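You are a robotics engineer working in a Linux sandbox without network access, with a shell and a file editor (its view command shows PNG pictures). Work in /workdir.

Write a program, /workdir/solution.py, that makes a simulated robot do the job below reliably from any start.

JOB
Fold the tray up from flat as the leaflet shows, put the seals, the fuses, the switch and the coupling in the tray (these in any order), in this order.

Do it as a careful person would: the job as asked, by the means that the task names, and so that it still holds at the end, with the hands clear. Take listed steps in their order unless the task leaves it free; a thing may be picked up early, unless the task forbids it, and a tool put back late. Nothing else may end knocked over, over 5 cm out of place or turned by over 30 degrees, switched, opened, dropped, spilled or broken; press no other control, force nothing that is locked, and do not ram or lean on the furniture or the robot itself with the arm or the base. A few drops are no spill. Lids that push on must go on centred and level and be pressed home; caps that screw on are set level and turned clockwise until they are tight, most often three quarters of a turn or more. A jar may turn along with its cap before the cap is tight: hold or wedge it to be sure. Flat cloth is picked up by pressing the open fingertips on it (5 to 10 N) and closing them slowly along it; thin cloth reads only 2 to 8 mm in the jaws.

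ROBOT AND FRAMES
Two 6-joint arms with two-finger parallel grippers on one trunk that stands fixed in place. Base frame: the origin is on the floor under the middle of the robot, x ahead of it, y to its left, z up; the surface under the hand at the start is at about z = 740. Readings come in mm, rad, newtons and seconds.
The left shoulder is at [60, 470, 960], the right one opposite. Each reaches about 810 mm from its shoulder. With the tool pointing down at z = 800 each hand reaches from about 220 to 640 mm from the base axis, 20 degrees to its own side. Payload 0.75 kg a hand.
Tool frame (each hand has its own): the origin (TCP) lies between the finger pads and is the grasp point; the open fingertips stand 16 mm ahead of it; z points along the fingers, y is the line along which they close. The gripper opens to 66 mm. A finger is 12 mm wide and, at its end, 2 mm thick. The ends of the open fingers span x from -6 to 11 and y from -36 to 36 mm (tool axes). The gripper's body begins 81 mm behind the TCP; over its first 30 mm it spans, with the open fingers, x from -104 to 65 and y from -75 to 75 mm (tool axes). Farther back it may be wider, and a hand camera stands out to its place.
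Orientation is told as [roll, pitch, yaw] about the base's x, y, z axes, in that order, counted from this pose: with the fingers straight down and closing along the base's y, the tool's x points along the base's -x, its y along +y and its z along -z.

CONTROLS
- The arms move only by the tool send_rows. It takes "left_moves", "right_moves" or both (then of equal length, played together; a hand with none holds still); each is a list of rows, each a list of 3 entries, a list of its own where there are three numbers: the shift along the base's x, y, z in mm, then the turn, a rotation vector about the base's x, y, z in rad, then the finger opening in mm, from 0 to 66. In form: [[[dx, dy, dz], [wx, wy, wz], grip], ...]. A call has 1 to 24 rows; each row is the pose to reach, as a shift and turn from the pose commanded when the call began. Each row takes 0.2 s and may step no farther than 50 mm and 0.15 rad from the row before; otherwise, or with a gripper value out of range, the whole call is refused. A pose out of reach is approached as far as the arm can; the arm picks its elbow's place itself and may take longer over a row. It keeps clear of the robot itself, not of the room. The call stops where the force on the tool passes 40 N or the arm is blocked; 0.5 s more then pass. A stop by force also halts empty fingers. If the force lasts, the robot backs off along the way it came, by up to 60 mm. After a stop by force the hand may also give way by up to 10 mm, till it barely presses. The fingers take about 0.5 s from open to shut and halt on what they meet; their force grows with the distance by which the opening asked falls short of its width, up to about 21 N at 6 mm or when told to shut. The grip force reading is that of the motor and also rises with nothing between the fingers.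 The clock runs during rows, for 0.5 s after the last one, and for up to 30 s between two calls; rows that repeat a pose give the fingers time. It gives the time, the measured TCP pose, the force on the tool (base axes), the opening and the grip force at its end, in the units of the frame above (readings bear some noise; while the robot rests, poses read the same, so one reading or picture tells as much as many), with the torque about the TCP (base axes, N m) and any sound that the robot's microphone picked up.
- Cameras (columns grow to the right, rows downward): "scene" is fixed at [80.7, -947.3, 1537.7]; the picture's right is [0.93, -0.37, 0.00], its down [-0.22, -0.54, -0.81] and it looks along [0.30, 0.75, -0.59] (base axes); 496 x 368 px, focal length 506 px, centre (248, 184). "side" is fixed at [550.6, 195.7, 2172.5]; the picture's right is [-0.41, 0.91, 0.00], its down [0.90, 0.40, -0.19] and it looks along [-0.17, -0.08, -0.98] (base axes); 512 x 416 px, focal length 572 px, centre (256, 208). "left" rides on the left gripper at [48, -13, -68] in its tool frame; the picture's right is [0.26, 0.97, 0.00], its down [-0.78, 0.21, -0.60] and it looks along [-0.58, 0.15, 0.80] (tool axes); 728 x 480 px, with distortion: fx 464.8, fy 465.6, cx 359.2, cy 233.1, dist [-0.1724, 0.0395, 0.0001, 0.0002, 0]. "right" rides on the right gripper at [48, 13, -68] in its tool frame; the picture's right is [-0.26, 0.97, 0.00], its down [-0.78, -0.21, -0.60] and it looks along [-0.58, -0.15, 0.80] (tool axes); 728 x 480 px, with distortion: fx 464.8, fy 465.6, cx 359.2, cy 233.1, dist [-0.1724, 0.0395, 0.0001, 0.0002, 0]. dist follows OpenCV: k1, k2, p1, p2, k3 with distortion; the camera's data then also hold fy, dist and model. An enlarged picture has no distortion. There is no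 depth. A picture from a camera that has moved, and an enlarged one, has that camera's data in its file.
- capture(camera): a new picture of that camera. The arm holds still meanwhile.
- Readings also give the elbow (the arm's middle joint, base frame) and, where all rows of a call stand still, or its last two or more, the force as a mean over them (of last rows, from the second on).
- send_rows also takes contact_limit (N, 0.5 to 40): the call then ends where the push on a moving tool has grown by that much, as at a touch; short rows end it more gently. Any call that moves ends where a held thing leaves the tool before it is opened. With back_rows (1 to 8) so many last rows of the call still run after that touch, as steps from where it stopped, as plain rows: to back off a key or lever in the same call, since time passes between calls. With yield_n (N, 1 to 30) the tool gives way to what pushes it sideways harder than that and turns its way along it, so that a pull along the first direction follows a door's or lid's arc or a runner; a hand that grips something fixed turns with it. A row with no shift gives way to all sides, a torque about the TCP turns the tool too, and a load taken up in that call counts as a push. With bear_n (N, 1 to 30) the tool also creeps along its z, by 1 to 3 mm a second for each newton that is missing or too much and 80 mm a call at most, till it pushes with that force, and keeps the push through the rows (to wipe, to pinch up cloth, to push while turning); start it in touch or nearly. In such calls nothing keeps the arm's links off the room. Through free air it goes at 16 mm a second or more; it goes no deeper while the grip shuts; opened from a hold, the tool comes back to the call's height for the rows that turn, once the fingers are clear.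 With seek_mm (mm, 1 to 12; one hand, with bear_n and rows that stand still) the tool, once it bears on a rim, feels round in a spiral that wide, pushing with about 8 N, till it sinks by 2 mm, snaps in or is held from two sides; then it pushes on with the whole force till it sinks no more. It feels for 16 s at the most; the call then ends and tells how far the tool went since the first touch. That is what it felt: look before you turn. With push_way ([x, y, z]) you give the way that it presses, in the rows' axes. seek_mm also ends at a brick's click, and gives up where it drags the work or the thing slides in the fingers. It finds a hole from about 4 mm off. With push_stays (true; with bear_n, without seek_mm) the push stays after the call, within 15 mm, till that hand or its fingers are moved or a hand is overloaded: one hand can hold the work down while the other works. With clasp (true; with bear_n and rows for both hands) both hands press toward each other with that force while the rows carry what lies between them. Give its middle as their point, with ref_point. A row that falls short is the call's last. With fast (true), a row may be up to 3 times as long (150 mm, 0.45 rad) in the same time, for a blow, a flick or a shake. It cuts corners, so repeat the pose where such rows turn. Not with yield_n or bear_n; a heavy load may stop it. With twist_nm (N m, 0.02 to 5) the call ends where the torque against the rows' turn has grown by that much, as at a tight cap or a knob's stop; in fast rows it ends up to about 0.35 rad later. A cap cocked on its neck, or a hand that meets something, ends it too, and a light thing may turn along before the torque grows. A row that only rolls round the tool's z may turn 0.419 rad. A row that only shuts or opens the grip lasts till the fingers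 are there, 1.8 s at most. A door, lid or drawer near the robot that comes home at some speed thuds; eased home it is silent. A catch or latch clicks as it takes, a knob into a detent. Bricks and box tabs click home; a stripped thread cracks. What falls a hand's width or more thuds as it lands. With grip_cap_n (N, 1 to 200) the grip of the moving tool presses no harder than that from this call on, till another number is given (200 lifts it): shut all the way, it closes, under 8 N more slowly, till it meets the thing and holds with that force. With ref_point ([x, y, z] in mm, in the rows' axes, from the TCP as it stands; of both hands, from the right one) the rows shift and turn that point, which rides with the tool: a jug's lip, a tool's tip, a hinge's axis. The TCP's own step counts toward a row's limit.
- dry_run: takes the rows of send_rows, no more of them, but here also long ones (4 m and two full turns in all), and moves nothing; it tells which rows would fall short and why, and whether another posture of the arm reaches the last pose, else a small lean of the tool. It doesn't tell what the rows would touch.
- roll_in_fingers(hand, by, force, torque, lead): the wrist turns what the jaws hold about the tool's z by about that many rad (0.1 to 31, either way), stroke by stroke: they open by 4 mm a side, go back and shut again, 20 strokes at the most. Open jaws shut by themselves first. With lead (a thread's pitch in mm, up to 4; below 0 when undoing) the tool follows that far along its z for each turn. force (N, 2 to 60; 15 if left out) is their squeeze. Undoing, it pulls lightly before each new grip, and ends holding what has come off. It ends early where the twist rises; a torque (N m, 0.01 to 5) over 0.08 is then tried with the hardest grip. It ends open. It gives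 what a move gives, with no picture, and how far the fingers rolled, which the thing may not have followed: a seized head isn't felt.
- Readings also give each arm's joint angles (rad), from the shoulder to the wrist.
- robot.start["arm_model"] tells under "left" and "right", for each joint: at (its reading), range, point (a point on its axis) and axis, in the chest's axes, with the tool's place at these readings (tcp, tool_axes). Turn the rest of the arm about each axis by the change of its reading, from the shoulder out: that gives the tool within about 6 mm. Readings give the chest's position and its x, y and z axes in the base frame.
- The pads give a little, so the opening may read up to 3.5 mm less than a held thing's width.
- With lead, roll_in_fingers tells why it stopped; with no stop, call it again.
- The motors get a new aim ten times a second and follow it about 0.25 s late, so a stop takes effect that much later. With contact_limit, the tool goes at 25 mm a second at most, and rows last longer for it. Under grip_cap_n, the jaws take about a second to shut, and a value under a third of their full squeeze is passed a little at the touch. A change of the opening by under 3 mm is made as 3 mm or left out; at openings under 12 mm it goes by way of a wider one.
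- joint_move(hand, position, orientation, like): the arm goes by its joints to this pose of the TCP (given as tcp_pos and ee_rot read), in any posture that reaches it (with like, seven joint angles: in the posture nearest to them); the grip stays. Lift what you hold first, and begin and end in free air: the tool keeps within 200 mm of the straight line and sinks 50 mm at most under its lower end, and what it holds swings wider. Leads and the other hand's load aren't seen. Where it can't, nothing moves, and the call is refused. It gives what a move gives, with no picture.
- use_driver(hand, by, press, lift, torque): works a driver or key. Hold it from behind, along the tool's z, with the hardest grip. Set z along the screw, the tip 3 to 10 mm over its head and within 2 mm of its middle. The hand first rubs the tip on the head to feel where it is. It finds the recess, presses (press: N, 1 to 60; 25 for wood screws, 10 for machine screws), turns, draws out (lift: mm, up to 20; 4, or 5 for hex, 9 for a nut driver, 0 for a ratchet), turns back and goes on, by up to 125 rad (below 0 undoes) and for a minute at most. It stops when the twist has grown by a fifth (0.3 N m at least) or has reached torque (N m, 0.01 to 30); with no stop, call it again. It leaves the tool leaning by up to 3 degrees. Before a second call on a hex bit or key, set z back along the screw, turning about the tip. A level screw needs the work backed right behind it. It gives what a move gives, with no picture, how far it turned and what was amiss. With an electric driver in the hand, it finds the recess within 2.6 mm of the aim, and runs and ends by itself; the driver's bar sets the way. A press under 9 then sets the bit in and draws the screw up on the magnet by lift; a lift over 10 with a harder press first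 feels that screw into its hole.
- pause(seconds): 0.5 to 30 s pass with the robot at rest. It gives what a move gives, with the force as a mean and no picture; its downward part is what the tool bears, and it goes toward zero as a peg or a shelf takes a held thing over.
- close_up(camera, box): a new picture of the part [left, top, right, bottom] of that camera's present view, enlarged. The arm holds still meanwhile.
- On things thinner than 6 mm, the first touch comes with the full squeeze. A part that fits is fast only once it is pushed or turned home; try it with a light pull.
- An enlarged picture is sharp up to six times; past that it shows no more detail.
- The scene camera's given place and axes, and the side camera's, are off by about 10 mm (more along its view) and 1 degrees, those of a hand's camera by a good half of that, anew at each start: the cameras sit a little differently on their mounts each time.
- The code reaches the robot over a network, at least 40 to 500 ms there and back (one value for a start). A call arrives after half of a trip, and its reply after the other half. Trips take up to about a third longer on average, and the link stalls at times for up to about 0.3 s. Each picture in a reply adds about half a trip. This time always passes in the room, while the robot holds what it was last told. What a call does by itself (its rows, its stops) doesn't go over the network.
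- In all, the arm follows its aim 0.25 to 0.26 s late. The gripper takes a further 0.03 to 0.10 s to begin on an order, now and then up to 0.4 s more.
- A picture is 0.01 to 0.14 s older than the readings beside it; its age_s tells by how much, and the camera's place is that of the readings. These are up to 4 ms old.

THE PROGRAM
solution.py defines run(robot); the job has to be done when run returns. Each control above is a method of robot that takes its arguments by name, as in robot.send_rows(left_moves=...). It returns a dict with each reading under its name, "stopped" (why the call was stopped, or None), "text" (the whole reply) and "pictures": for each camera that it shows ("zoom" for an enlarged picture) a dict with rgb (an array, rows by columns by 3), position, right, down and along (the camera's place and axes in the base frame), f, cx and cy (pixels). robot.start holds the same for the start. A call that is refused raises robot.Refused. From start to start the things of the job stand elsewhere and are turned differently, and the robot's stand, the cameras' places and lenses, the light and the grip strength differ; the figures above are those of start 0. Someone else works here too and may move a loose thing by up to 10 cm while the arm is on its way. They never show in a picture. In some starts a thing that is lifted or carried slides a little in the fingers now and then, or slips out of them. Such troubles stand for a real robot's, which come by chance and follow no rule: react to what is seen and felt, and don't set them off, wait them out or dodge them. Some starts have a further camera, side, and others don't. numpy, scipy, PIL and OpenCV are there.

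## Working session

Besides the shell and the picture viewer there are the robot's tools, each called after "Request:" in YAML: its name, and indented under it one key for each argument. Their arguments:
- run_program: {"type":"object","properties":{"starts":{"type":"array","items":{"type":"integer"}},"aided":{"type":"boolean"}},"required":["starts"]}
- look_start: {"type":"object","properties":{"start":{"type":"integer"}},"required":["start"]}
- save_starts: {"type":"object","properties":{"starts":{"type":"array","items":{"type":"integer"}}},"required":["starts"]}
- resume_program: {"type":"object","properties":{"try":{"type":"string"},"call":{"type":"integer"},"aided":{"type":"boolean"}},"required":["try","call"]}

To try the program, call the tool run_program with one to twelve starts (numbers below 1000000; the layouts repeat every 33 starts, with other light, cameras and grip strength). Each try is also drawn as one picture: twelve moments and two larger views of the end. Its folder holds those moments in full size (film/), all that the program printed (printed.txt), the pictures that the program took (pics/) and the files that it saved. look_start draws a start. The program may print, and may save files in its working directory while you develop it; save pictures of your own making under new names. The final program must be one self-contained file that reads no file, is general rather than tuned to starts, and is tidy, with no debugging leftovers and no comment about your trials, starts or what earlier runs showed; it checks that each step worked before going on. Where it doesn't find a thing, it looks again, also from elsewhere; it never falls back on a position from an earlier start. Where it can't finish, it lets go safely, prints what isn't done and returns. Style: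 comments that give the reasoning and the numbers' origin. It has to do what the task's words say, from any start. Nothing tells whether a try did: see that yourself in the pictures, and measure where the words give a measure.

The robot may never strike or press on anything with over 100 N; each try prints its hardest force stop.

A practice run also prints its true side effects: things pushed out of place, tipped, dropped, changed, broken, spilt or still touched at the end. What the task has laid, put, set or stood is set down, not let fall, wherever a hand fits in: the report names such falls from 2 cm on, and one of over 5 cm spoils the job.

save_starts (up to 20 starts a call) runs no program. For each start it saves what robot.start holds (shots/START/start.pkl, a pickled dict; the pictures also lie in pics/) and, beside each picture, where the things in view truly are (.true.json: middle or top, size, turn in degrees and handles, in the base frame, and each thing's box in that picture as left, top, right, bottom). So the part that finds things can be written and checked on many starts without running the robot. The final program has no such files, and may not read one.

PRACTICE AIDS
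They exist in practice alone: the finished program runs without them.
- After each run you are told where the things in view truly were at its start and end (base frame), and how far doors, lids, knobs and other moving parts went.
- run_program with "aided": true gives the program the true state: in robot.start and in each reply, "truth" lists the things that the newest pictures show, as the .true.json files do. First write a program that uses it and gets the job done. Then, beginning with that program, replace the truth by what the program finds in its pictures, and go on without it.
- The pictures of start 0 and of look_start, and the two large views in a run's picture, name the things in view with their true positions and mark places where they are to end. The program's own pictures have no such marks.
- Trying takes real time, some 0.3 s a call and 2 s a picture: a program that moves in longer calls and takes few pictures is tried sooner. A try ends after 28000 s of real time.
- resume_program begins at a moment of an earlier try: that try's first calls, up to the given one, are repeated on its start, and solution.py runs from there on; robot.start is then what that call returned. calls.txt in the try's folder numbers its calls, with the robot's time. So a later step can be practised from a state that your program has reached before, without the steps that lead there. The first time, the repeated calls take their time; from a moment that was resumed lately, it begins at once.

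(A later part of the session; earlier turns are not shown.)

```bash
cd /workdir && cat src/80_job.py src/90_run.py src/65_plan.py src/25_room.py src/50_survey.py
```

```text
# ---------------------------------------------------------------- the job

class Job:
    def __init__(self, robot):
        self.rig = Rig(robot)
        self.tray = None    # as last seen
        self.place = None   # where it is to be folded
        self.bench = None   # spots where a part can be set aside
        self.parts = [Switch("switch"), Seals("seals"), Fuses("fuses"), Coupling("coupling")]
        self.packed = []
        self.clicked = dict.fromkeys(SIGNS, False)   # for each end: whether its tabs were heard to click,
        self.pressed = dict.fromkeys(SIGNS, 0)       # and how often it was pressed
        self.folded = False

    # ---- finding things

    def overview(self, again=False):
        rig, views = self.rig, []
        for poses in zip(*(survey_poses(arm, again) for arm in rig.arms)):
            rig.glide(dict(zip(rig.arms, poses)))
            views += [rig.look(arm) for arm in rig.arms]
        rig.glide({arm: survey_poses(arm)[0] for arm in rig.arms})
        rig.glide({arm: rest_pose(arm) for arm in rig.arms})
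        return views

    def calibrate_on(self, blank):
        """Returns whether all pictures agree. The left hand has a second turn, which shows if the blank was moved meanwhile."""
        rig, sightings = self.rig, []
        poses = {arm: iter(calibration_poses(arm, blank)) for arm in rig.arms}
        for arm, wanted in ((rig.left, 3), (rig.right, 8), (rig.left, 10)):
            while len(sightings) < wanted and (pose := next(poses[arm], None)):
                if rig.clearance(arm, pose) > 25:
                    rig.glide({arm: pose})
                    sighting = Sighting(rig.look(arm), blank)
                    sightings += [sighting] if sighting.miss < 0.45 else []
            rig.glide({arm: rest_pose(arm)})
        if min(sum(s.view.arm is arm for s in sightings) for arm in rig.arms) < 3:
            return False
        self.tray, miss = calibrate(rig.arms, sightings, blank)
        for arm in rig.arms:
            rig.resync(arm, arm.aim, 66)
        return miss < 5

    def survey(self):
        """Find the blank, calibrate both arms on it, and then place the leaflet and the parts."""
        rig = self.rig
        for arm in rig.arms:
            rig.jump(arm, survey_poses(arm)[0])
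        for attempt in range(4):
            views = self.overview(attempt % 2)
            blank = slide_to_fit(views, Frame(400, 0, 0), 220, range(-88, 89, 4))
            rig.room.leaflet = find_leaflet(views)
            if card_share(views, blank) > 0.65 and self.calibrate_on(blank):
                break
            for arm in rig.arms:
                arm.errors = np.zeros(18)
                rig.resync(arm, arm.aim, 66)
        else:
            raise Failed("the cameras don't find the blank")
        views = [View(view.data, view.arm, view.q) for view in views]
        rig.room.leaflet, (rig.room.front, self.bench) = find_leaflet(views), find_bench(views)
        if not all([part.find(views, self.tray, 4) for part in self.parts]):
            views = self.overview(again=True)
            for part in self.parts:
                if part.base is None:
                    part.find(views, self.tray, 6)
        # Both arms have most room 370 to 400 mm ahead, and the bench is sure to reach as near as the blank now lies.
        x = np.clip(self.tray.origin[0], 370, 400)
        self.place = max((Frame(x + dx, 0, 0) for dx in (0, 12, -12, 24)),
                         key=lambda place: sum(step.score for step in forecast(rig, self.tray, place)))

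    def watch(self):
        """A picture of the tray from each of its ends."""
        rig = self.rig
        rig.rest()
        rig.glide({arm: max(watching_poses(arm, self.tray), key=lambda pose: min(rig.clearance(arm, pose), 25)) for arm in rig.arms})
        views = [rig.look(arm) for arm in rig.arms]
        rig.glide({arm: rest_pose(arm) for arm in rig.arms})
        return views

    def observe(self, *expected):
        """See where the tray is, how it is folded, and whether a part near it has moved."""
        guesses = [*expected, self.tray]
        self.tray = guesses[0]
        for attempt in range(4):
            views, aimed = self.watch(), self.tray
            self.tray, share = track(views, guesses)
            if share < (0.45 if self.folded else 0.8):   # parts in the tray hide up to 4/10 of its card
                self.tray = slide_to_fit(self.overview(attempt % 2), guesses[0], 260, range(-60, 61, 4))
            elif norm(self.tray.origin - aimed.origin) < 60:
                break
            guesses = [Frame(*self.tray.numbers, guess.folds) for guess in guesses]
        else:
            raise Failed("the tray isn't in sight")
        # Whether the tabs are home hardly shows, but it is heard.
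        for end in SIGNS:
            if self.tray.shut(end):
                home = self.pressed[end] >= (1 if self.clicked[end] else 3)
                self.tray = self.tray.folded(end_folds(end, HOME if home else CAUGHT))
            else:
                self.clicked[end], self.pressed[end] = False, 0
        for part in self.parts:
            part.find(views, self.tray, 1.5)
        self.note_room()
        return views

    def note_room(self, but=None):
        room = self.rig.room
        room.parts = [part for part in self.parts if part.base is not None and part is not but]
        room.card = np.vstack([self.tray.card_points(), np.zeros(3)])

    def search(self, part):
        self.rig.rest()
        if not any(part.find(self.overview(again), self.tray, 6) for again in (False, True)):
            raise Failed(f"no picture shows the {part.name}")
        return True

    # ---- moving parts

    def move_part(self, part, spots, yaw, height):
        """Bring a part to one of these spots, after a look at it from just above."""
        rig, seen = self.rig, False
        for _ in range(10):
            self.note_room(but=part)
            stroke, was = plan_move(rig, self.tray, part, spots, yaw, height), part.base
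            arm = stroke.arm
            rig.rest([rig.other(arm)])
            if norm(arm.goal.tip - stroke.keys[0].tip) > 15 or not np.allclose(arm.goal.R, stroke.keys[0].R, atol=0.15):
                rig.travel(arm, stroke.keys[0])
            if seen:
                stroke.work(rig)
                if isinstance(stroke, Carry):
                    return
                seen = False
            elif part.find([rig.look(arm)], self.tray, 3.5):
                seen = norm(part.base - was) < 15
            else:
                self.search(part)

    def clear_way(self):
        """Set aside one part that lies where the tray or a hand is going to pass. Returns whether there was one."""
        rig, tray = self.rig, self.tray
        rig.room.parts = []
        steps = [step for step in forecast(rig, tray, self.place) if step.strokes]
        if not steps:
            return False
        blank = np.vstack([rim * scale for rim in RIMS.values() for scale in (1, 0.5)])
        card = np.vstack([tray.moved(*t * (steps[-1].after.numbers - tray.numbers)).at(blank) for t in np.linspace(0, 1, 6)])
        hands = [stroke.balls for step in steps for stroke in step.strokes]
        middles = np.vstack([card] + [balls[0] for balls in hands])
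        radii = np.concatenate([np.full(len(card), 12.0)] + [balls[1] for balls in hands])
        known = [part for part in self.parts if part.base is not None]
        for part in sorted(known, key=lambda part: -abs(part.base[1])):
            if (part.distance(middles) - radii).min() < 6:
                spots = [spot for spot in self.bench if spot[1] * part.base[1] > 0
                         and (norm(middles - spot - 15 * UP, axis=1) - radii).min() > part.LENGTH / 2 + 45
                         and all(other.distance(spot) > part.LENGTH / 2 + 40 for other in known if other is not part)]
                with contextlib.suppress(OutOfReach):   # then the steps have to keep clear of it
                    self.move_part(part, sorted(spots, key=lambda spot: norm(spot - part.base))[:24:3], 0, 45)
                    rig.rest()
                    return True
        rig.rest()
        return False

    def attempt(self, what, work):
        """Do some work; if it is cut short, get the hands clear. Returns what the work returns, else None."""
        try:
            return work()
        except Failed as trouble:
            print(f"While trying to {what}: {trouble}")
            self.rig.withdraw()

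    # ---- the two halves of the job

    def fold_further(self):
        """Make room for the next step, do it, and see what came of it."""
        rig, before = self.rig, self.tray
        for _ in range(8):
            if not self.attempt("make room", self.clear_way):
                break
        self.note_room()
        step = plan_fold(rig, before, self.place)
        if step is None:
            self.folded = True
            return
        if not step.strokes or rig.doubt > 5:
            raise Failed(f"found no way to {step.name}")
        clicks = rig.clicks
        self.attempt(step.name, lambda: step.do(rig))
        rig.room.card = np.vstack([rig.room.card, step.after.card_points()])
        end = step.strokes[0].arm.side
        self.clicked[end] |= rig.clicks > clicks
        self.pressed[end] += step.work is PressEnd.work
        self.observe(step.after)
        rig.doubt = 0 if self.tray.distance(step.after) < self.tray.distance(before) else rig.doubt + 1

    def pack(self, part):
        """Put a part in the tray, and see that it and the others lie in there."""
        def work():
            if part.base is None:
                self.search(part)
            self.move_part(part, places(part, self.tray, self.packed), self.tray.yaw, 72)
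        self.attempt(f"pack the {part.name}", work)
        # The walls hide some of a part, so that its outline fits less well than on the bench.
        if part.find(self.observe(), self.tray, 6) or self.attempt(f"find the {part.name}", lambda: self.search(part)):
            self.packed.append(part)
        self.packed = [other for other in self.packed if inside(self.tray, other.base)]
        self.rig.doubt = 0 if part in self.packed else self.rig.doubt + 1

    def do(self):
        self.survey()
        for _ in range(45):   # sixteen steps if all goes well
            if not self.folded:
                self.fold_further()
        if not self.folded:
            raise Failed("the folds don't hold")
        for _ in range(6):
            for part in self.parts:
                if part not in self.packed:
                    self.pack(part)

    def undone(self):
        return ["fold the tray"] * (not self.folded) + [f"put the {part.name} in the tray" for part in self.parts if part not in self.packed]


def run(robot):
    job = Job(robot)
    try:
        job.do()
    except Failed as trouble:
        print("Can't go on:", trouble)
        with contextlib.suppress(Failed):
            job.rig.withdraw()
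    print("Not done: " + "; ".join(job.undone()) if job.undone() else "The tray is folded, and the four parts lie in it.")
# ---------------------------------------------------------------- what to fold next

# Degrees from which a panel counts as started (a finger gets at it), as standing, as turned in.
STARTED, STANDING, TURNED = 7.0, 79.0, 62.0


class Step:
    """A planned step: its strokes, their score, and the tray that it should leave behind."""

    def __init__(self, name, work, choice, after):
        self.name, self.work, (self.score, self.strokes), self.after = name, work, choice, after

    def do(self, rig):
        self.work(self.strokes[0], rig, *self.strokes[1:])


def best(steps):
    return max(steps, key=lambda step: step.score, default=Step("go on", None, (-np.inf, None), None))


def stands(tray, side):
    """Turning the ears in lets a wall sink back a little; the end walls set that right."""
    return tray.angle("wall", side) > (65 if max(tray.angle("ear", side, end) for end in SIGNS) > 45 else STANDING)


def handles(arm, tray, motion, sides=SIGNS):
    """Grips on the standing walls, or else on the ears that are started."""
    walls = [side for side in sides if stands(tray, side)]
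    ears = [side for side in sides if tray.angle("wall", side) < STARTED < tray.angle("ear", side, arm.side)]
    return ([grip for side in walls for grip in wall_grips(arm, tray, side, motion)]
            or [grip for side in ears for grip in ear_grips(arm, tray, side, motion)])


def plan_slide(rig, tray, place):
    after = Frame(*place.numbers, tray.folds)
    # A blank that is held by an ear is lifted there, so that the fingertips don't scrape along the bench.
    lift = 1 if any(stands(tray, side) for side in SIGNS) else 14
    return best(Step("slide the tray within reach", drag, rig.choose(handles(arm, tray, dragging(tray, after, lift))), after)
                for arm in rig.arms)


def plan_wall_tip(rig, tray, side):
    wall, steps = ("wall", side), []
    motion = tipping(tray, wall, 52)
    for arm in rig.arms:
        grips, other = handles(arm, tray, motion, [-side]), rig.other(arm)
        if grips:
            pins = floor_holds(other, tray, 88 * side, (-10, 20, 50, 80), tipped_points(tray, wall, motion))
            steps.append(Step("lift a long wall", tip_up, rig.choose(grips, pins), tray.folded({wall: 22})))
    return best(steps)


def plan_wall_push(rig, tray, side):
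    wall, steps = ("wall", side), []
    # A started ear has to be straightened by the hand at its own end; if both are, the first hand does only that.
    needed = [arm for arm in rig.arms if bent_in(tray, side, arm.side)]
    bend = 157 if len(needed) < 2 else 96
    pushes, pins = ((88,), (-30, -10, 10)) if needed else ((45, 70, 92), (10, 30, 50))
    card = tray.card_points([{wall: a} for a in (90, (90 + bend) / 2, bend)])
    for arm in needed or rig.arms:
        # On the way the end walls bend the ears outward.
        ears = {("ear", side, end): -30 for end in SIGNS} if bend > 100 else {("ear", side, arm.side): -5}
        choice = rig.choose(wall_pushes(arm, tray, side, pushes, bend), floor_holds(rig.other(arm), tray, -12 * side, pins, card))
        steps.append(Step("stand a long wall up", PushWall.work, choice, tray.folded({wall: kept(bend), **ears})))
    return best(steps)


def plan_ear_turn(rig, tray, arm, side):
    pins = floor_holds(rig.other(arm), tray, 0, (10, 40, 70), tray.card_points())
    return Step("turn an ear in", turn_ear, rig.choose(ear_turns(arm, tray, side, 153), pins), tray.folded({("ear", side, arm.side): 80}))


def plan_end(rig, tray, arm):
    end, other = arm.side, rig.other(arm)
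    outer = "outer", end
    if tray.angle(*outer) < STARTED:
        motion = tipping(tray, outer, 38)
        pins = floor_holds(arm, tray, 0, [135], tipped_points(tray, outer, motion))
        return Step("lift an end wall", tip_up, rig.choose(handles(other, tray, motion), pins), tray.folded({outer: 16}))
    if tray.shut(end):
        return Step("press an end wall home", PressEnd.work, rig.choose(end_presses(arm, tray)), tray.folded(end_folds(end, HOME)))
    pins = floor_holds(other, tray, 0, (10, 40, 60), tray.card_points())
    return Step("roll an end wall over the ears", RollEnd.work, rig.choose(end_rolls(arm, tray), pins), tray.folded(end_folds(end, CAUGHT)))


def near(tray, place):
    return norm(tray.origin - place.origin) < 22 and abs(tray.yaw - place.yaw) < rad(7)


def plan_first_wall(rig, tray, place):
    """While the blank is flat, only a started ear gives a hold: to slide it to its place, and to tip it."""
    def by_ear(tray):
        if near(tray, place):
            return best(plan_wall_tip(rig, tray, side) for side in SIGNS)
        return plan_slide(rig, tray, place)
    direct = by_ear(tray)
    if direct.strokes:
        return direct
    starts = []
    for arm, side in itertools.product(rig.arms, SIGNS):
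        if tray.angle("ear", side, arm.side) < STARTED:
            step = Step("lift an ear", StartEar.work, rig.choose(ear_starts(arm, tray, side)), tray.folded({("ear", side, arm.side): 12}))
            if step.strokes:
                step.score = min(step.score, by_ear(step.after).score)
                starts.append(step)
    return best([direct] + [step for step in starts if step.score > -np.inf])


def plan_fold(rig, tray, place):
    """The next step in the leaflet's order: long walls, ears, end walls. None when the tray is done."""
    walls = [side for side in SIGNS if not stands(tray, side)]
    lifted = [side for side in walls if tray.angle("wall", side) > STARTED]
    arms = [arm for arm in rig.arms if not tray.shut(arm.side) or tray.angle("top", arm.side) < HOME - 4]
    ears = [(arm, side) for arm in arms for side in SIGNS if tray.angle("ear", side, arm.side) < TURNED]
    if len(walls) == 2 and not lifted:
        return plan_first_wall(rig, tray, place)
    if not (walls or arms):
        return None

    def plan(tray):
        if walls:
            return plan_wall_push(rig, tray, lifted[0]) if lifted else plan_wall_tip(rig, tray, walls[0])
        return plan_ear_turn(rig, tray, *ears[0]) if ears else plan_end(rig, tray, arms[0])
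    step = plan(tray)
    # A tray that has strayed is slid back if the step has much more room there.
    if step.score < 0 and plan(Frame(*place.numbers, tray.folds)).score > step.score + 12:
        return best([step, plan_slide(rig, tray, place)])
    return step


def forecast(rig, tray, place):
    """All the steps that fold the tray if each goes as planned, up to one that can't be done."""
    steps = []
    while tray and len(steps) < 20:
        step = plan_fold(rig, tray, place)
        steps += [step] if step else []
        tray = step.after if step and step.strokes else None
    return steps
# ---------------------------------------------------------------- clearance

# A hand as balls (x, y, z, radius; tool axes from the fingertips): the rail, the bracket that stands
# out to x = -104, the hand camera, the body up to the wrist.
HAND_BALLS = np.array([(0, y, -113, 20) for y in (-57, -28, 28, 57)]
                      + [(-85, 0, -122, 28), (-45, 0, -122, 28), (48, 0, -100, 24),
                         (0, 0, -140, 42), (0, 0, -180, 35), (0, 0, -216, 35)], float)
DECK = vec(182, 835)  # the robot's own deck reaches to this x and z


def arm_balls(arm, q, gap, errors=None):
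    """Middles and radii of balls that fill a hand and its forearm; the first six are the fingers."""
    tip, R = arm.true_tool(q, errors)
    fingers = [(3, s * (gap / 2 + 0.2 * d), -d, 5 + 0.2 * d) for s in (1, -1) for d in (25, 50, 75)]
    balls = np.vstack([fingers, HAND_BALLS])
    middles = tip + balls[:, :3] @ R.T
    elbow = arm.shoulder + rot_z(-arm.side * q[0]) @ rot_y(q[1]) @ ELBOW
    forearm = middles[-1] + np.outer((0.2, 0.4, 0.6, 0.8), elbow - middles[-1])
    return np.vstack([middles, forearm]), np.r_[balls[:, 3], [32] * 4]


def ball_gap(a, b):
    return (norm(a[0][:, None] - b[0], axis=2) - a[1][:, None] - b[1]).min()


def deck_gap(balls):
    middles, radii = balls
    return (np.hypot(np.maximum(middles[:, 0] - DECK[0], 0), np.maximum(middles[:, 2] - DECK[1], 0)) - radii).min()


class Room:
    """What the hands keep clear of: bench, deck, leaflet and the loose parts."""

    def __init__(self):
        self.leaflet = None   # middle of its lower edge, and its axes: along that edge, up the sheet, out of it
        self.parts = []
        self.card = np.zeros((1, 3))   # points on what stands up of the tray, for the ways between strokes

    def gap(self, balls):
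        middles, radii = balls
        gaps = [middles[6:, 2] - radii[6:] - TABLE, deck_gap(balls)]
        if self.leaflet is not None:
            p = (middles - self.leaflet[0]) @ self.leaflet[1]
            gaps.append(norm(p - np.clip(p, (-210, 0, -150), (210, 297, 0)), axis=1) - radii)
        gaps += [part.distance(middles) - radii for part in self.parts]
        return min(g.min() for g in gaps)
# ---------------------------------------------------------------- looking

def looking(azimuth, tilt, roll=0.0):
    """Tool axes with the fingers tilted toward an azimuth. At no roll the camera looks that way too,
    36 degrees higher than the fingers."""
    return rot_z(azimuth) @ rot_y(-tilt) @ FINGERS_DOWN @ rot_z(roll)


def aimed_at(point, R, height):
    """The pose, this high over the bench, from which a point lies in the clear upper half of the picture."""
    sight = R @ vec(-0.4, 0, 0.92)
    eye = point - sight * (TABLE + height + 84 * -R[2, 2] - point[2]) / -sight[2]
    return Pose(eye - R @ vec(48, 0, -84), R, 66)


def survey_poses(arm, again=False):
    """From over the leaflet's top, four pictures cover all that an arm reaches; a second round is taken from elsewhere."""
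    s = arm.side
    spots = ((240, 460, -0.4), (240, 250, 0), (240, 460, -1.6), (460, 460, -2.0))
    if again:
        spots = ((300, 380, 0.3), (330, 200, -0.3), (330, 260, -1.3), (480, 330, -1.5))
    return [Pose((x, y * s, 1040), looking(azimuth * s, -0.15), 66) for x, y, azimuth in spots]


def watching_poses(arm, tray):
    """Poses over the tray's end from which all of it shows between the open fingers; the best one first."""
    poses = []
    for back, height in ((0, 230), (40, 250), (80, 290), (120, 300)):
        spot = tray.at(0, 218 * arm.side, height)
        spot[0] = np.clip(spot[0], 280, 430) - back
        spot[1] = arm.side * max(arm.side * spot[1], 40)
        way = tray.origin - spot
        poses.append(Pose(spot, looking(np.arctan2(way[1], way[0]), -0.1), 66))
    return poses


def calibration_poses(arm, tray):
    """Poses over the blank's near end, with the wrist turned and bent in many ways."""
    s, poses = arm.side, []
    for azimuth, tilt, roll, height in ((1.0, 0.1, 0.6, 150), (1.5, 0.45, 0, 110), (0.3, 0.3, -0.8, 130), (1.0, 0.5, 0, 90),
                                        (1.2, 0, -0.4, 120), (1.9, 0.1, 0.3, 100), (0.7, 0.35, 0.9, 110), (1.3, 0.3, 0, 160)):
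        R = looking(-azimuth * s, tilt, roll * s)
        sight = R @ vec(-0.3, 0, 0.95)
        point = tray.at(0, 110 * s, 0) + sight * height / sight[2]
        poses.append(Pose((max(point[0], 290), *point[1:]), R, 66))
    return poses
```

```bash
cd /workdir && cat src/10_math.py src/20_arm.py src/30_rig.py src/35_tray.py
```

```text
import contextlib
import copy
import functools
import itertools

import cv2
import numpy as np
from scipy.ndimage import map_coordinates
from scipy.optimize import least_squares
from scipy.spatial.transform import Rotation

# ---------------------------------------------------------------- geometry

TABLE = 740.0
UP = np.array([0.0, 0.0, 1.0])
FINGERS_DOWN = np.diag([-1.0, 1.0, -1.0])  # the tool's axes at roll = pitch = yaw = 0
rad, deg, norm = np.radians, np.degrees, np.linalg.norm


class Failed(Exception):
    """A step could not be done."""


class OutOfReach(Failed):
    """No stroke serves a part; nothing has been touched."""


def vec(*v):
    return np.array(v, float)


def unit(v):
    return np.asarray(v, float) / norm(v)


def turn(rotvec):
    return cv2.Rodrigues(np.asarray(rotvec, float))[0]


def rotvec(R):
    return Rotation.from_matrix(R).as_rotvec()


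def rot_x(a):
    c, s = np.cos(a), np.sin(a)
    return np.array([[1, 0, 0], [0, c, -s], [0, s, c]])


def rot_y(a):
    c, s = np.cos(a), np.sin(a)
    return np.array([[c, 0, s], [0, 1, 0], [-s, 0, c]])


def rot_z(a):
    c, s = np.cos(a), np.sin(a)
    return np.array([[c, -s, 0], [s, c, 0], [0, 0, 1]])


def wrap(a, period=2 * np.pi):
    return (a + period / 2) % period - period / 2


def tool_axes(along, x_hint):
    """Tool orientation whose fingers point `along` and whose x is nearest to `x_hint`."""
    z = unit(along)
    x = unit(np.asarray(x_hint, float) - z * (z @ x_hint))
    return np.column_stack([x, np.cross(z, x), z])


# ---------------------------------------------------------------- the arms

# Link sizes as robot.start["arm_model"] gives them; the fingertips stand 16 mm ahead of the TCP.
ELBOW = vec(59.55, 0, 300)
UPPER_ARM, ELBOW_BEND = norm(ELBOW), np.arctan2(ELBOW[0], ELBOW[2])
FOREARM, HAND, TIP = 300.0, 199.7, 16.0
JOINT_LOW = vec(-3.0, -1.75, 0.45, -2.2, 0.2, -3.0)    # ranges, less a stretched elbow or wrist
JOINT_HIGH = vec(3.0, 1.15, 3.05, 2.2, 2.14, 3.0)
STIFFNESS = vec(145, 200, 360, 55, 110, 30) * 1000     # N mm per rad, from pressing on the bench


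class Pose:
    """Where a hand is to be: the point `at` (tool axes, from the middle of the fingertips) goes to
    `point`; `push` is the force (N) that it is to put on what it touches there."""

    def __init__(self, point, R, gap=0.0, at=(0, 0, 0), push=(0, 0, 0)):
        self.R, self.gap, self.at = R, float(np.clip(gap, 0, 66)), vec(*at)
        self.point, self.push = vec(*point), vec(*push)

    @property
    def tip(self):
        return self.point - self.R @ self.at

    def but(self, shift=(0, 0, 0), gap=None, push=None):
        return Pose(self.point + shift, self.R, self.gap if gap is None else gap, self.at,
                    self.push if push is None else push)

    def toward(self, other, t):
        start = self.tip + self.R @ other.at
        return Pose(start + t * (other.point - start), turn(t * rotvec(other.R @ self.R.T)) @ self.R,
                    self.gap + t * (other.gap - self.gap), other.at, self.push + t * (other.push - self.push))


class Arm:
    """One arm: its kinematics, its calibration and what its motors were last told."""

    def __init__(self, name):
        self.name = name
        self.side = 1 if name == "left" else -1
        self.shoulder = vec(60, 470 * self.side, 960)
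        # Errors found by calibration: joint zeros (6), the hand camera's shift and turn on its
        # mount (3 + 3), and the shift and turn of the whole arm (3 + 3).
        self.errors = np.zeros(18)
        self.q = self.aim = self.goal = self.goal_q = self.lag = None
        self.gap, self.force, self.white = 66.0, 0.0, None

    def forward(self, q):
        """TCP and tool axes as the robot itself reckons them from joint angles."""
        m = -self.side
        R = rot_z(m * q[0]) @ rot_y(q[1])
        p = self.shoulder + R @ ELBOW
        R = R @ rot_y(q[2])
        p = p + R[:, 2] * FOREARM
        R = R @ rot_z(m * q[3]) @ rot_y(q[4]) @ rot_z(m * q[5])
        return p + R[:, 2] * HAND, R

    def inverse(self, p, R):
        """Joint angles for a TCP pose (elbow up, wrist bent down), or None."""
        m = -self.side
        w = p - R[:, 2] * HAND - self.shoulder
        c = (w @ w - UPPER_ARM ** 2 - FOREARM ** 2) / (2 * UPPER_ARM * FOREARM)
        if abs(c) > 1:
            return None
        bend, azimuth = np.arccos(c), np.arctan2(w[1], w[0])
        lean = np.arctan2(np.hypot(w[0], w[1]), w[2]) - np.arctan2(FOREARM * np.sin(bend), UPPER_ARM + FOREARM * c)
        M = (rot_z(azimuth) @ rot_y(lean + bend)).T @ R
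        return vec(m * azimuth, lean - ELBOW_BEND, bend + ELBOW_BEND, m * np.arctan2(M[1, 2], M[0, 2]),
                   np.arccos(np.clip(M[2, 2], -1, 1)), m * np.arctan2(M[2, 1], -M[2, 0]))

    def true_tool(self, q=None, errors=None):
        """Where the middle of the fingertips truly is, and the tool's true axes."""
        e = self.errors if errors is None else errors
        p, R = self.forward((self.q if q is None else q) + e[:6])
        B = turn(e[15:18])
        return self.shoulder + e[12:15] + B @ (p + R[:, 2] * TIP - self.shoulder), B @ R

    def joints_for(self, pose):
        """Joint readings at which the hand truly has this pose, or None if it is out of reach."""
        e = self.errors
        B = turn(-e[15:18])
        R = B @ pose.R
        q = self.inverse(self.shoulder + B @ (pose.tip - e[12:15] - self.shoulder) - R[:, 2] * TIP, R)
        if q is None or (q < JOINT_LOW).any() or (q > JOINT_HIGH).any():
            return None
        return q - e[:6]

    def where(self, at=(0, 0, 0)):
        tip, R = self.true_tool()
        return tip + R @ at

    def slack(self, q):
        """How far the aim must lead each joint to move it backward and forward. Friction makes this
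        dead band; at shoulder and elbow it is lopsided, as gravity helps one way."""
        reach = np.sin(q[1] + ELBOW_BEND)
        return (vec(-3.3, -22.6 - 33 * reach, -12.5, -3.5, -4, -3.5) / 1000,
                vec(3.3, 2.1 - 7 * reach, 2.1, 3.5, 4.5, 3.5) / 1000)

    def give(self, q, pose):
        """How far the aim must lie beyond each joint for the hand to push with pose.push."""
        if not pose.push.any():
            return np.zeros(6)
        points = [p + R @ (pose.at + TIP * UP) for p, R in map(self.forward, q + np.vstack([np.zeros(6), 1e-5 * np.eye(6)]))]
        return (np.array(points[1:]) - points[0]) / 1e-5 @ pose.push / STIFFNESS

    def aims_along(self, poses):
        """Motor aims that take the joints through these poses in spite of their friction."""
        aims, q, lag, give = [], self.goal_q, self.lag, self.give(self.goal_q, self.goal)
        for pose in poses:
            new = self.joints_for(pose)
            if new is None:
                raise Failed(f"the {self.name} hand can't reach {pose.tip.round()}")
            # The lead swings over to the other side of the band within 1/12 of the band's width.
            new_give = self.give(new, pose)
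            lag = np.clip(lag + 12 * (new - q + new_give - give), *self.slack(new))
            q, give = new, new_give
            aims.append((q + lag + give, pose, q, lag))
        return aims


GLIDE_STEP = vec(0.07, 0.06, 0.07, 0.12, 0.1, 0.13)  # rad a row
AMPLE = 20.0                                        # mm of clearance past which more is no better


def rest_pose(arm):
    return Pose((310, 330 * arm.side, 910), rot_z(-0.5 * arm.side) @ FINGERS_DOWN, 66)


class Rig:
    """The robot, moved in true coordinates."""

    def __init__(self, robot):
        self.robot = robot
        self.left, self.right = self.arms = Arm("left"), Arm("right")
        self.clicks, self.room = 0, Room()
        self.doubt, self.chance = 0, np.random.default_rng(0)   # doubt: how often running a step has come to nothing
        self.read(robot.start)

    def call(self, control, **arguments):
        try:
            reply = self.read(getattr(self.robot, control)(**arguments))
        except self.robot.Refused as refusal:
            raise Failed(f"{control} was refused: {refusal}")
        self.clicks += sum(line.count("click") for line in reply["text"].splitlines() if line.startswith("heard"))
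        return reply

    def read(self, reply):
        for arm in self.arms:
            # The TCP reading is less noisy than the joints' own.
            R = Rotation.from_euler("xyz", reply[arm.name + "_ee_rot"]).as_matrix() @ FINGERS_DOWN
            joints = np.delete(reply[arm.name + "_joint angles"], 2)
            q = arm.inverse(vec(*reply[arm.name + "_tcp_pos"]), R)
            arm.q = q if q is not None and abs(q - joints).max() < 0.02 else joints
            arm.gap, arm.force = reply[arm.name + "_finger_gap"], norm(reply[arm.name + "_wrist_force"])
        return reply

    def jump(self, arm, pose):
        """Move by the joints through free air. This also makes the motors' aim known exactly."""
        q = arm.joints_for(pose)
        if q is None:
            raise Failed(f"the {arm.name} hand can't reach {pose.tip.round()}")
        p, R = arm.forward(q)
        self.call("joint_move", hand=arm.name, position=p.tolist(), like=np.insert(q, 2, 0).tolist(),
                  orientation=Rotation.from_matrix(R @ FINGERS_DOWN).as_euler("xyz").tolist())
        self.resync(arm, q, pose.gap)

    def resync(self, arm, aim, gap):
        """Go on from where the arm has truly got to."""
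        arm.aim, arm.goal_q, arm.lag = aim, arm.q, np.clip(aim - arm.q, *arm.slack(arm.q))
        arm.goal = Pose(*arm.true_tool(), gap)

    def move(self, ways, step=25.0, **options):
        """Take each arm through its list of poses, `step` mm a row; the n-th poses are reached
        together."""
        ways = {arm: way if isinstance(way, list) else [way] for arm, way in ways.items()}
        fine = {arm: [] for arm in ways}
        for i in range(max(map(len, ways.values()))):
            legs = {arm: (fine[arm][-1] if fine[arm] else arm.goal, way[min(i, len(way) - 1)])
                    for arm, way in ways.items()}
            # A turn counts as the arc that it makes 220 mm out, about the hand's length.
            size = max(max(norm(b.tip - a.tip), 220 * norm(rotvec(b.R @ a.R.T))) for a, b in legs.values())
            n = max(1, int(np.ceil(size / step - 1e-6)))
            for arm, (a, b) in legs.items():
                fine[arm] += [a.toward(b, k / n) for k in range(1, n + 1)]
        self.play({arm: arm.aims_along(poses) for arm, poses in fine.items()}, **options)

    def glide(self, goals):
        """Take hands through free air to their poses, evenly in the joints."""
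        ways = {}
        for arm, pose in goals.items():
            q = arm.joints_for(pose)
            if q is None:
                raise Failed(f"the {arm.name} hand can't reach {pose.tip.round()}")
            ways[arm] = arm.goal_q, q
        n = max(2, int(np.ceil(max(abs((b - a) / GLIDE_STEP).max() for a, b in ways.values()))))
        self.play({arm: arm.aims_along([Pose(*arm.true_tool(a + (b - a) * k / n), goals[arm].gap) for k in range(1, n)]
                                       + [goals[arm]]) for arm, (a, b) in ways.items()})

    def play(self, aims, **options):
        rows = []
        last = {arm: arm.aim for arm in aims}
        for i in range(len(next(iter(aims.values())))):
            parts = 1  # a row may step 50 mm and 0.15 rad at most
            for arm in aims:
                (p, R), (p2, R2) = arm.forward(last[arm]), arm.forward(aims[arm][i][0])
                parts = max(parts, int(max(norm(p2 - p) / 45, norm(rotvec(R2 @ R.T)) / 0.14)) + 1)
            rows += [{arm: (last[arm] + (aims[arm][i][0] - last[arm]) * k / parts, *aims[arm][i][1:]) for arm in aims}
                     for k in range(1, parts + 1)]
            last = {arm: aims[arm][i][0] for arm in aims}
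        for i in range(0, len(rows), 24):
            batch, moves = rows[i:i + 24], {}
            for arm in aims:
                p0, R0 = arm.forward(arm.aim)
                moves[arm.name + "_moves"] = [[(p - p0).tolist(), rotvec(R @ R0.T).tolist(), row[arm][1].gap]
                                              for row in batch for p, R in [arm.forward(row[arm][0])]]
            reply = self.call("send_rows", **moves, **options)
            for arm in aims:
                arm.aim, arm.goal, arm.goal_q, arm.lag = batch[-1][arm]
            if reply["stopped"]:
                for arm in self.arms:   # a stop leaves the motors aiming at about where the joints are
                    self.resync(arm, arm.q, arm.goal.gap)
                raise Failed(reply["stopped"])
            if "out of reach" in reply["text"]:
                raise Failed("a move was cut short")

    def shift(self, arm, by, gap, **options):
        """Set the jaws, then shift a hand from wherever its motors now aim."""
        n = min(21, int(norm(by) / 12) + 1)
        rows = [[(by * max(k, 0) / n).tolist(), [0, 0, 0], float(gap)] for k in range(-2, n + 1)]
        self.call("send_rows", **{arm.name + "_moves": rows}, **options)

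    def withdraw(self):
        """After a stop the motors' aim isn't known exactly: let go, draw both hands straight out, and start afresh.
        A hand that is free goes first, then one that only presses; each leaves room for the other."""
        for arm in sorted(self.arms, key=lambda arm: (arm.where()[2] < TABLE + 70, arm.gap)):
            for _ in range(3):
                tip, R = arm.true_tool()
                way = unit(UP - R[:, 2])
                if tip[2] < TABLE + 115:
                    self.shift(arm, way * (TABLE + 135 - tip[2]) / way[2], min(66, arm.gap + 14))
            if arm.where()[2] > TABLE + 100 and ball_gap(*(arm_balls(each, each.q, 66) for each in self.arms)) < 50:
                self.shift(arm, vec(0, 70 * arm.side, 0), arm.gap)
        for arm in self.arms:
            self.resync(arm, arm.q, arm.gap)
        for arm in self.arms:
            poses = [arm.goal.but(shift) for shift in ((0, 0, 15), (25, 0, 15), (-25, 25 * arm.side, 15), (0, 40 * arm.side, 30))]
            for pose in sorted(poses, key=lambda pose: -min(self.clearance(arm, pose), 5)):
                with contextlib.suppress(Failed):
                    self.jump(arm, pose)
                    break
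        self.rest()

    def rest(self, arms=None):
        """The hand that is farther out on its own side goes first."""
        for arm in sorted(arms or self.arms, key=lambda arm: -arm.side * arm.goal.tip[1]):
            if norm(arm.goal.tip - rest_pose(arm).tip) > 1:
                self.travel(arm, rest_pose(arm))

    def settle(self, arm, within=0.7, tries=3, axes=(0, 1, 2)):
        """Nudge a hand in free air till it is where it was sent."""
        for _ in range(tries):
            if norm((arm.where(arm.goal.at) - arm.goal.point)[list(axes)]) < within:
                break
            miss = arm.goal_q - arm.q
            low, high = arm.slack(arm.q)
            # A joint that has to go on is led by what it lacks; one that has to go back crosses the band.
            lead = arm.aim - arm.q
            lag = np.where(miss > 0, np.maximum(lead, high), np.minimum(lead, low))
            lag = np.where(abs(miss) < 0.0008, arm.aim - arm.goal_q, lag)
            self.play({arm: [(arm.goal_q + lag, arm.goal, arm.goal_q, lag)]})

    def other(self, arm):
        return self.right if arm is self.left else self.left

    def clearance(self, arm, pose):
        """How far (mm) an arm in this pose is from the room and the other arm."""
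        q, other = arm.joints_for(pose), self.other(arm)
        if q is None:
            return -np.inf
        balls = arm_balls(arm, q, pose.gap)
        return min(self.room.gap(balls), ball_gap(balls, arm_balls(other, other.goal_q, other.goal.gap)))

    def sweep(self, stroke):
        """An arm's least clearance (mm) in a stroke from the room, from the card and from the ends of its reach;
        none if a pose is out of reach or a joint would have to unwind. Notes the balls that the arm fills."""
        arm = stroke.arm
        joints = [arm.joints_for(pose) for pose in stroke.keys]
        if any(q is None for q in joints) or abs(np.diff(joints, axis=0)).max() > 2:
            return -np.inf
        balls = [arm_balls(arm, q, pose.gap) for q, pose in zip(joints, stroke.keys)]
        spare = min(min(self.room.gap(b), 600 - norm(b[0][15] - arm.shoulder), 100 * (q[4] - 0.15),
                        100 * (JOINT_HIGH - q).min() + 5, 100 * (q - JOINT_LOW)[[0, 1, 3, 5]].min() + 5)
                    for b, q in zip(balls, joints))
        # The robot cuts a move short where the motors' aim, as it reckons it, comes near the deck.
        spare = min([spare] + [deck_gap(arm_balls(arm, q + arm.give(q, pose), pose.gap, np.zeros(18))) - 4
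                               for q, pose in zip(joints, stroke.keys)])
        first = 6 if stroke.touches else 0
        for (middles, radii), card in zip(balls, stroke.card):
            if len(card):
                spare = min(spare, 4 + ball_gap((middles[first:], radii[first:]), (card, 0)))
        stroke.balls = np.vstack([b[0] for b in balls]), np.concatenate([b[1] for b in balls])
        return spare

    def choose(self, *option_lists):
        """From each list of strokes (one list a hand) take the one that has most clearance and least
        cost; in doubt, with some chance in it, so that a retry goes another way. Returns the score and the strokes."""
        for stroke in itertools.chain(*option_lists):
            stroke.cost += 4 * self.doubt * self.chance.random()
        lists = [[(stroke, min(spare, AMPLE)) for stroke in options for spare in [self.sweep(stroke)] if spare > 0]
                 for options in option_lists]
        best = -np.inf, None
        for picks in itertools.product(*lists):
            strokes, spares = zip(*picks)
            spare, cost = min(spares), sum(stroke.cost for stroke in strokes)
            if len(strokes) == 2 and spare - cost > best[0]:
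                spare = min(spare, ball_gap(strokes[0].balls, strokes[1].balls))
            if spare > 0 and spare - cost > best[0]:
                best = spare - cost, strokes
        return best

    def travel(self, arm, pose):
        """Take a hand through free air to a pose, round its own side if the direct way is too close."""
        other = self.other(arm)
        fixed = arm_balls(other, other.goal_q, other.goal.gap)

        def spare(way):
            joints = [arm.goal_q] + [arm.joints_for(p) for p in way]
            if any(q is None for q in joints):
                return -np.inf
            balls = [arm_balls(arm, a + (b - a) * t, 66) for a, b in zip(joints, joints[1:]) for t in np.arange(1, 10) / 10]
            return min(min(self.room.gap(b), ball_gap(b, fixed), ball_gap(b, (self.room.card, 22)), b[0][:6, 2].min() - TABLE - 65, 12)
                       for b in balls)
        ways = [[pose]]
        for aside in (vec(0, 0, 60), vec(-25, 110 * arm.side, 40)):
            ways += [[pose.but(aside), pose], [arm.goal.but(aside), pose], [arm.goal.but(aside), pose.but(aside), pose]]
        ways += [[arm.goal.but(aside), rest_pose(arm), pose.but(aside), pose], [rest_pose(arm), pose]]
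        for stop in max(ways, key=spare):
            self.glide({arm: stop})

    def look(self, arm):
        return View(self.robot.capture(camera=arm.name)["pictures"][arm.name], arm, arm.q)


# ---------------------------------------------------------------- the tray

# Tray frame: origin on the bench under the middle of the floor, y along the tray, x across it, away
# from the robot. Sizes are measured in rectified pictures of the flat blank.
CARD = 3.0
HALF_WIDTH, HALF_LENGTH, WALL_EDGE = 66.5, 108.2, 119.3
EAR_CREASE, TOP_CREASE, INNER_CREASE, INNER_EDGE = 105.0, 161.4, 168.2, 219.0
END_HEIGHT, END_THICKNESS = 54.7, 9.4   # of an end wall that is doubled over the ears
SIGNS = (1, -1)

# Each panel: the panel that it hangs on, a point of the crease, and the way out from it when flat.
CREASES = {}
for s in SIGNS:
    CREASES["wall", s] = None, vec(s * HALF_WIDTH, 0, CARD / 2), vec(s, 0, 0)
    CREASES["outer", s] = None, vec(0, s * HALF_LENGTH, CARD / 2), vec(0, s, 0)
    CREASES["top", s] = ("outer", s), vec(0, s * TOP_CREASE, CARD / 2), vec(0, s, 0)
    CREASES["inner", s] = ("top", s), vec(0, s * INNER_CREASE, CARD / 2), vec(0, s, 0)
    for end in SIGNS:
        CREASES["ear", s, end] = ("wall", s), vec(0, end * EAR_CREASE, CARD / 2), vec(0, end, 0)

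# The panels' corners in the flat blank.
SHAPES = {None: vec((66.5, -108.2), (66.5, 108.2), (-66.5, 108.2), (-66.5, -108.2))}
for s in SIGNS:
    SHAPES["wall", s] = vec((66.5, -105.5), (119.3, -105.5), (119.3, 105.5), (66.5, 105.5)) * (s, 1)
    SHAPES["outer", s] = vec((68, 108.2), (68, 161.4), (-68, 161.4), (-68, 108.2)) * (1, s)
    SHAPES["top", s] = vec((64, 161.4), (64, 168.2), (-64, 168.2), (-64, 161.4)) * (1, s)
    SHAPES["inner", s] = vec((64, 168.2), (61, 219), (-61, 219), (-64, 168.2)) * (1, s)
    for end in SIGNS:
        SHAPES["ear", s, end] = vec((117.3, 105), (114.8, 142.3), (101.6, 167.4), (73.5, 167.4), (69.8, 163.5), (69.8, 105)) * (s, end)
RIMS = {name: np.array([(*(a + (b - a) * t), CARD / 2) for a, b in zip(corners, np.roll(corners, -1, 0))
                        for t in np.arange(0, 1, 14 / max(14, norm(b - a)))]) for name, corners in SHAPES.items()}


def end_folds(end, top):
    """The angles of an end that is rolled over its ears."""
    return {("outer", end): 90, ("top", end): top, ("inner", end): 179 - top, ("ear", 1, end): 90, ("ear", -1, end): 90}


CAUGHT, HOME = 73, 85  # the angle of its top crease before and after the tabs click into their slots


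class Frame:
    """The tray's place on the bench, and the angle by which each panel is folded."""

    def __init__(self, x, y, yaw, folds=None):
        self.numbers, self.yaw = vec(x, y, yaw), yaw
        self.origin, self.R = vec(x, y, TABLE), rot_z(yaw)
        self.folds = dict(folds or dict.fromkeys(CREASES, 0.0))
        self.known = {None: (self.R, self.origin)}

    def at(self, *p):
        return self.origin + np.asarray(p[0] if len(p) == 1 else p, float) @ self.R.T

    def way(self, *v):
        return np.asarray(v[0] if len(v) == 1 else v, float) @ self.R.T

    def local(self, p):
        return (p - self.origin) @ self.R

    def moved(self, x, y, yaw):
        return Frame(*self.numbers + (x, y, yaw), self.folds)

    def folded(self, degrees):
        return Frame(*self.numbers, {**self.folds, **{panel: rad(a) for panel, a in degrees.items()}})

    def angle(self, *name):
        return deg(self.folds[name])

    def shut(self, end):
        return self.angle("outer", end) > STANDING and self.angle("top", end) + self.angle("inner", end) > 170

    def distance(self, other):
        """How unlike two trays are, a degree counting as a millimetre."""
        return (norm(self.origin - other.origin) + deg(abs(self.yaw - other.yaw))
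                + sum(abs(self.angle(*name) - other.angle(*name)) for name in CREASES))

    def panel(self, name):
        """Turn and shift that take a panel from the flat blank to its place in the base frame."""
        if name not in self.known:
            parent, crease, out = CREASES[name]
            R, shift = self.panel(parent)
            fold = turn(vec(out[1], -out[0], 0) * self.folds[name])
            self.known[name] = R @ fold, shift + R @ (crease - fold @ crease)
        return self.known[name]

    def panels(self):
        return tuple(map(np.array, zip(*map(self.panel, SHAPES))))

    def on(self, name, *p):
        """Where a point of the flat blank is now."""
        R, shift = self.panel(name)
        return shift + np.asarray(p[0] if len(p) == 1 else p, float) @ R.T

    def hand(self, along, x_hint):
        return tool_axes(self.way(along), self.way(x_hint))

    def card_points(self, changes=({},)):
        """Points along the rims of all panels that stand off the bench, as the tray goes through these changes."""
        points = np.vstack([self.folded(change).on(name, RIMS[name]) for change in changes for name in CREASES])
        return points[points[:, 2] > TABLE + 8]
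```

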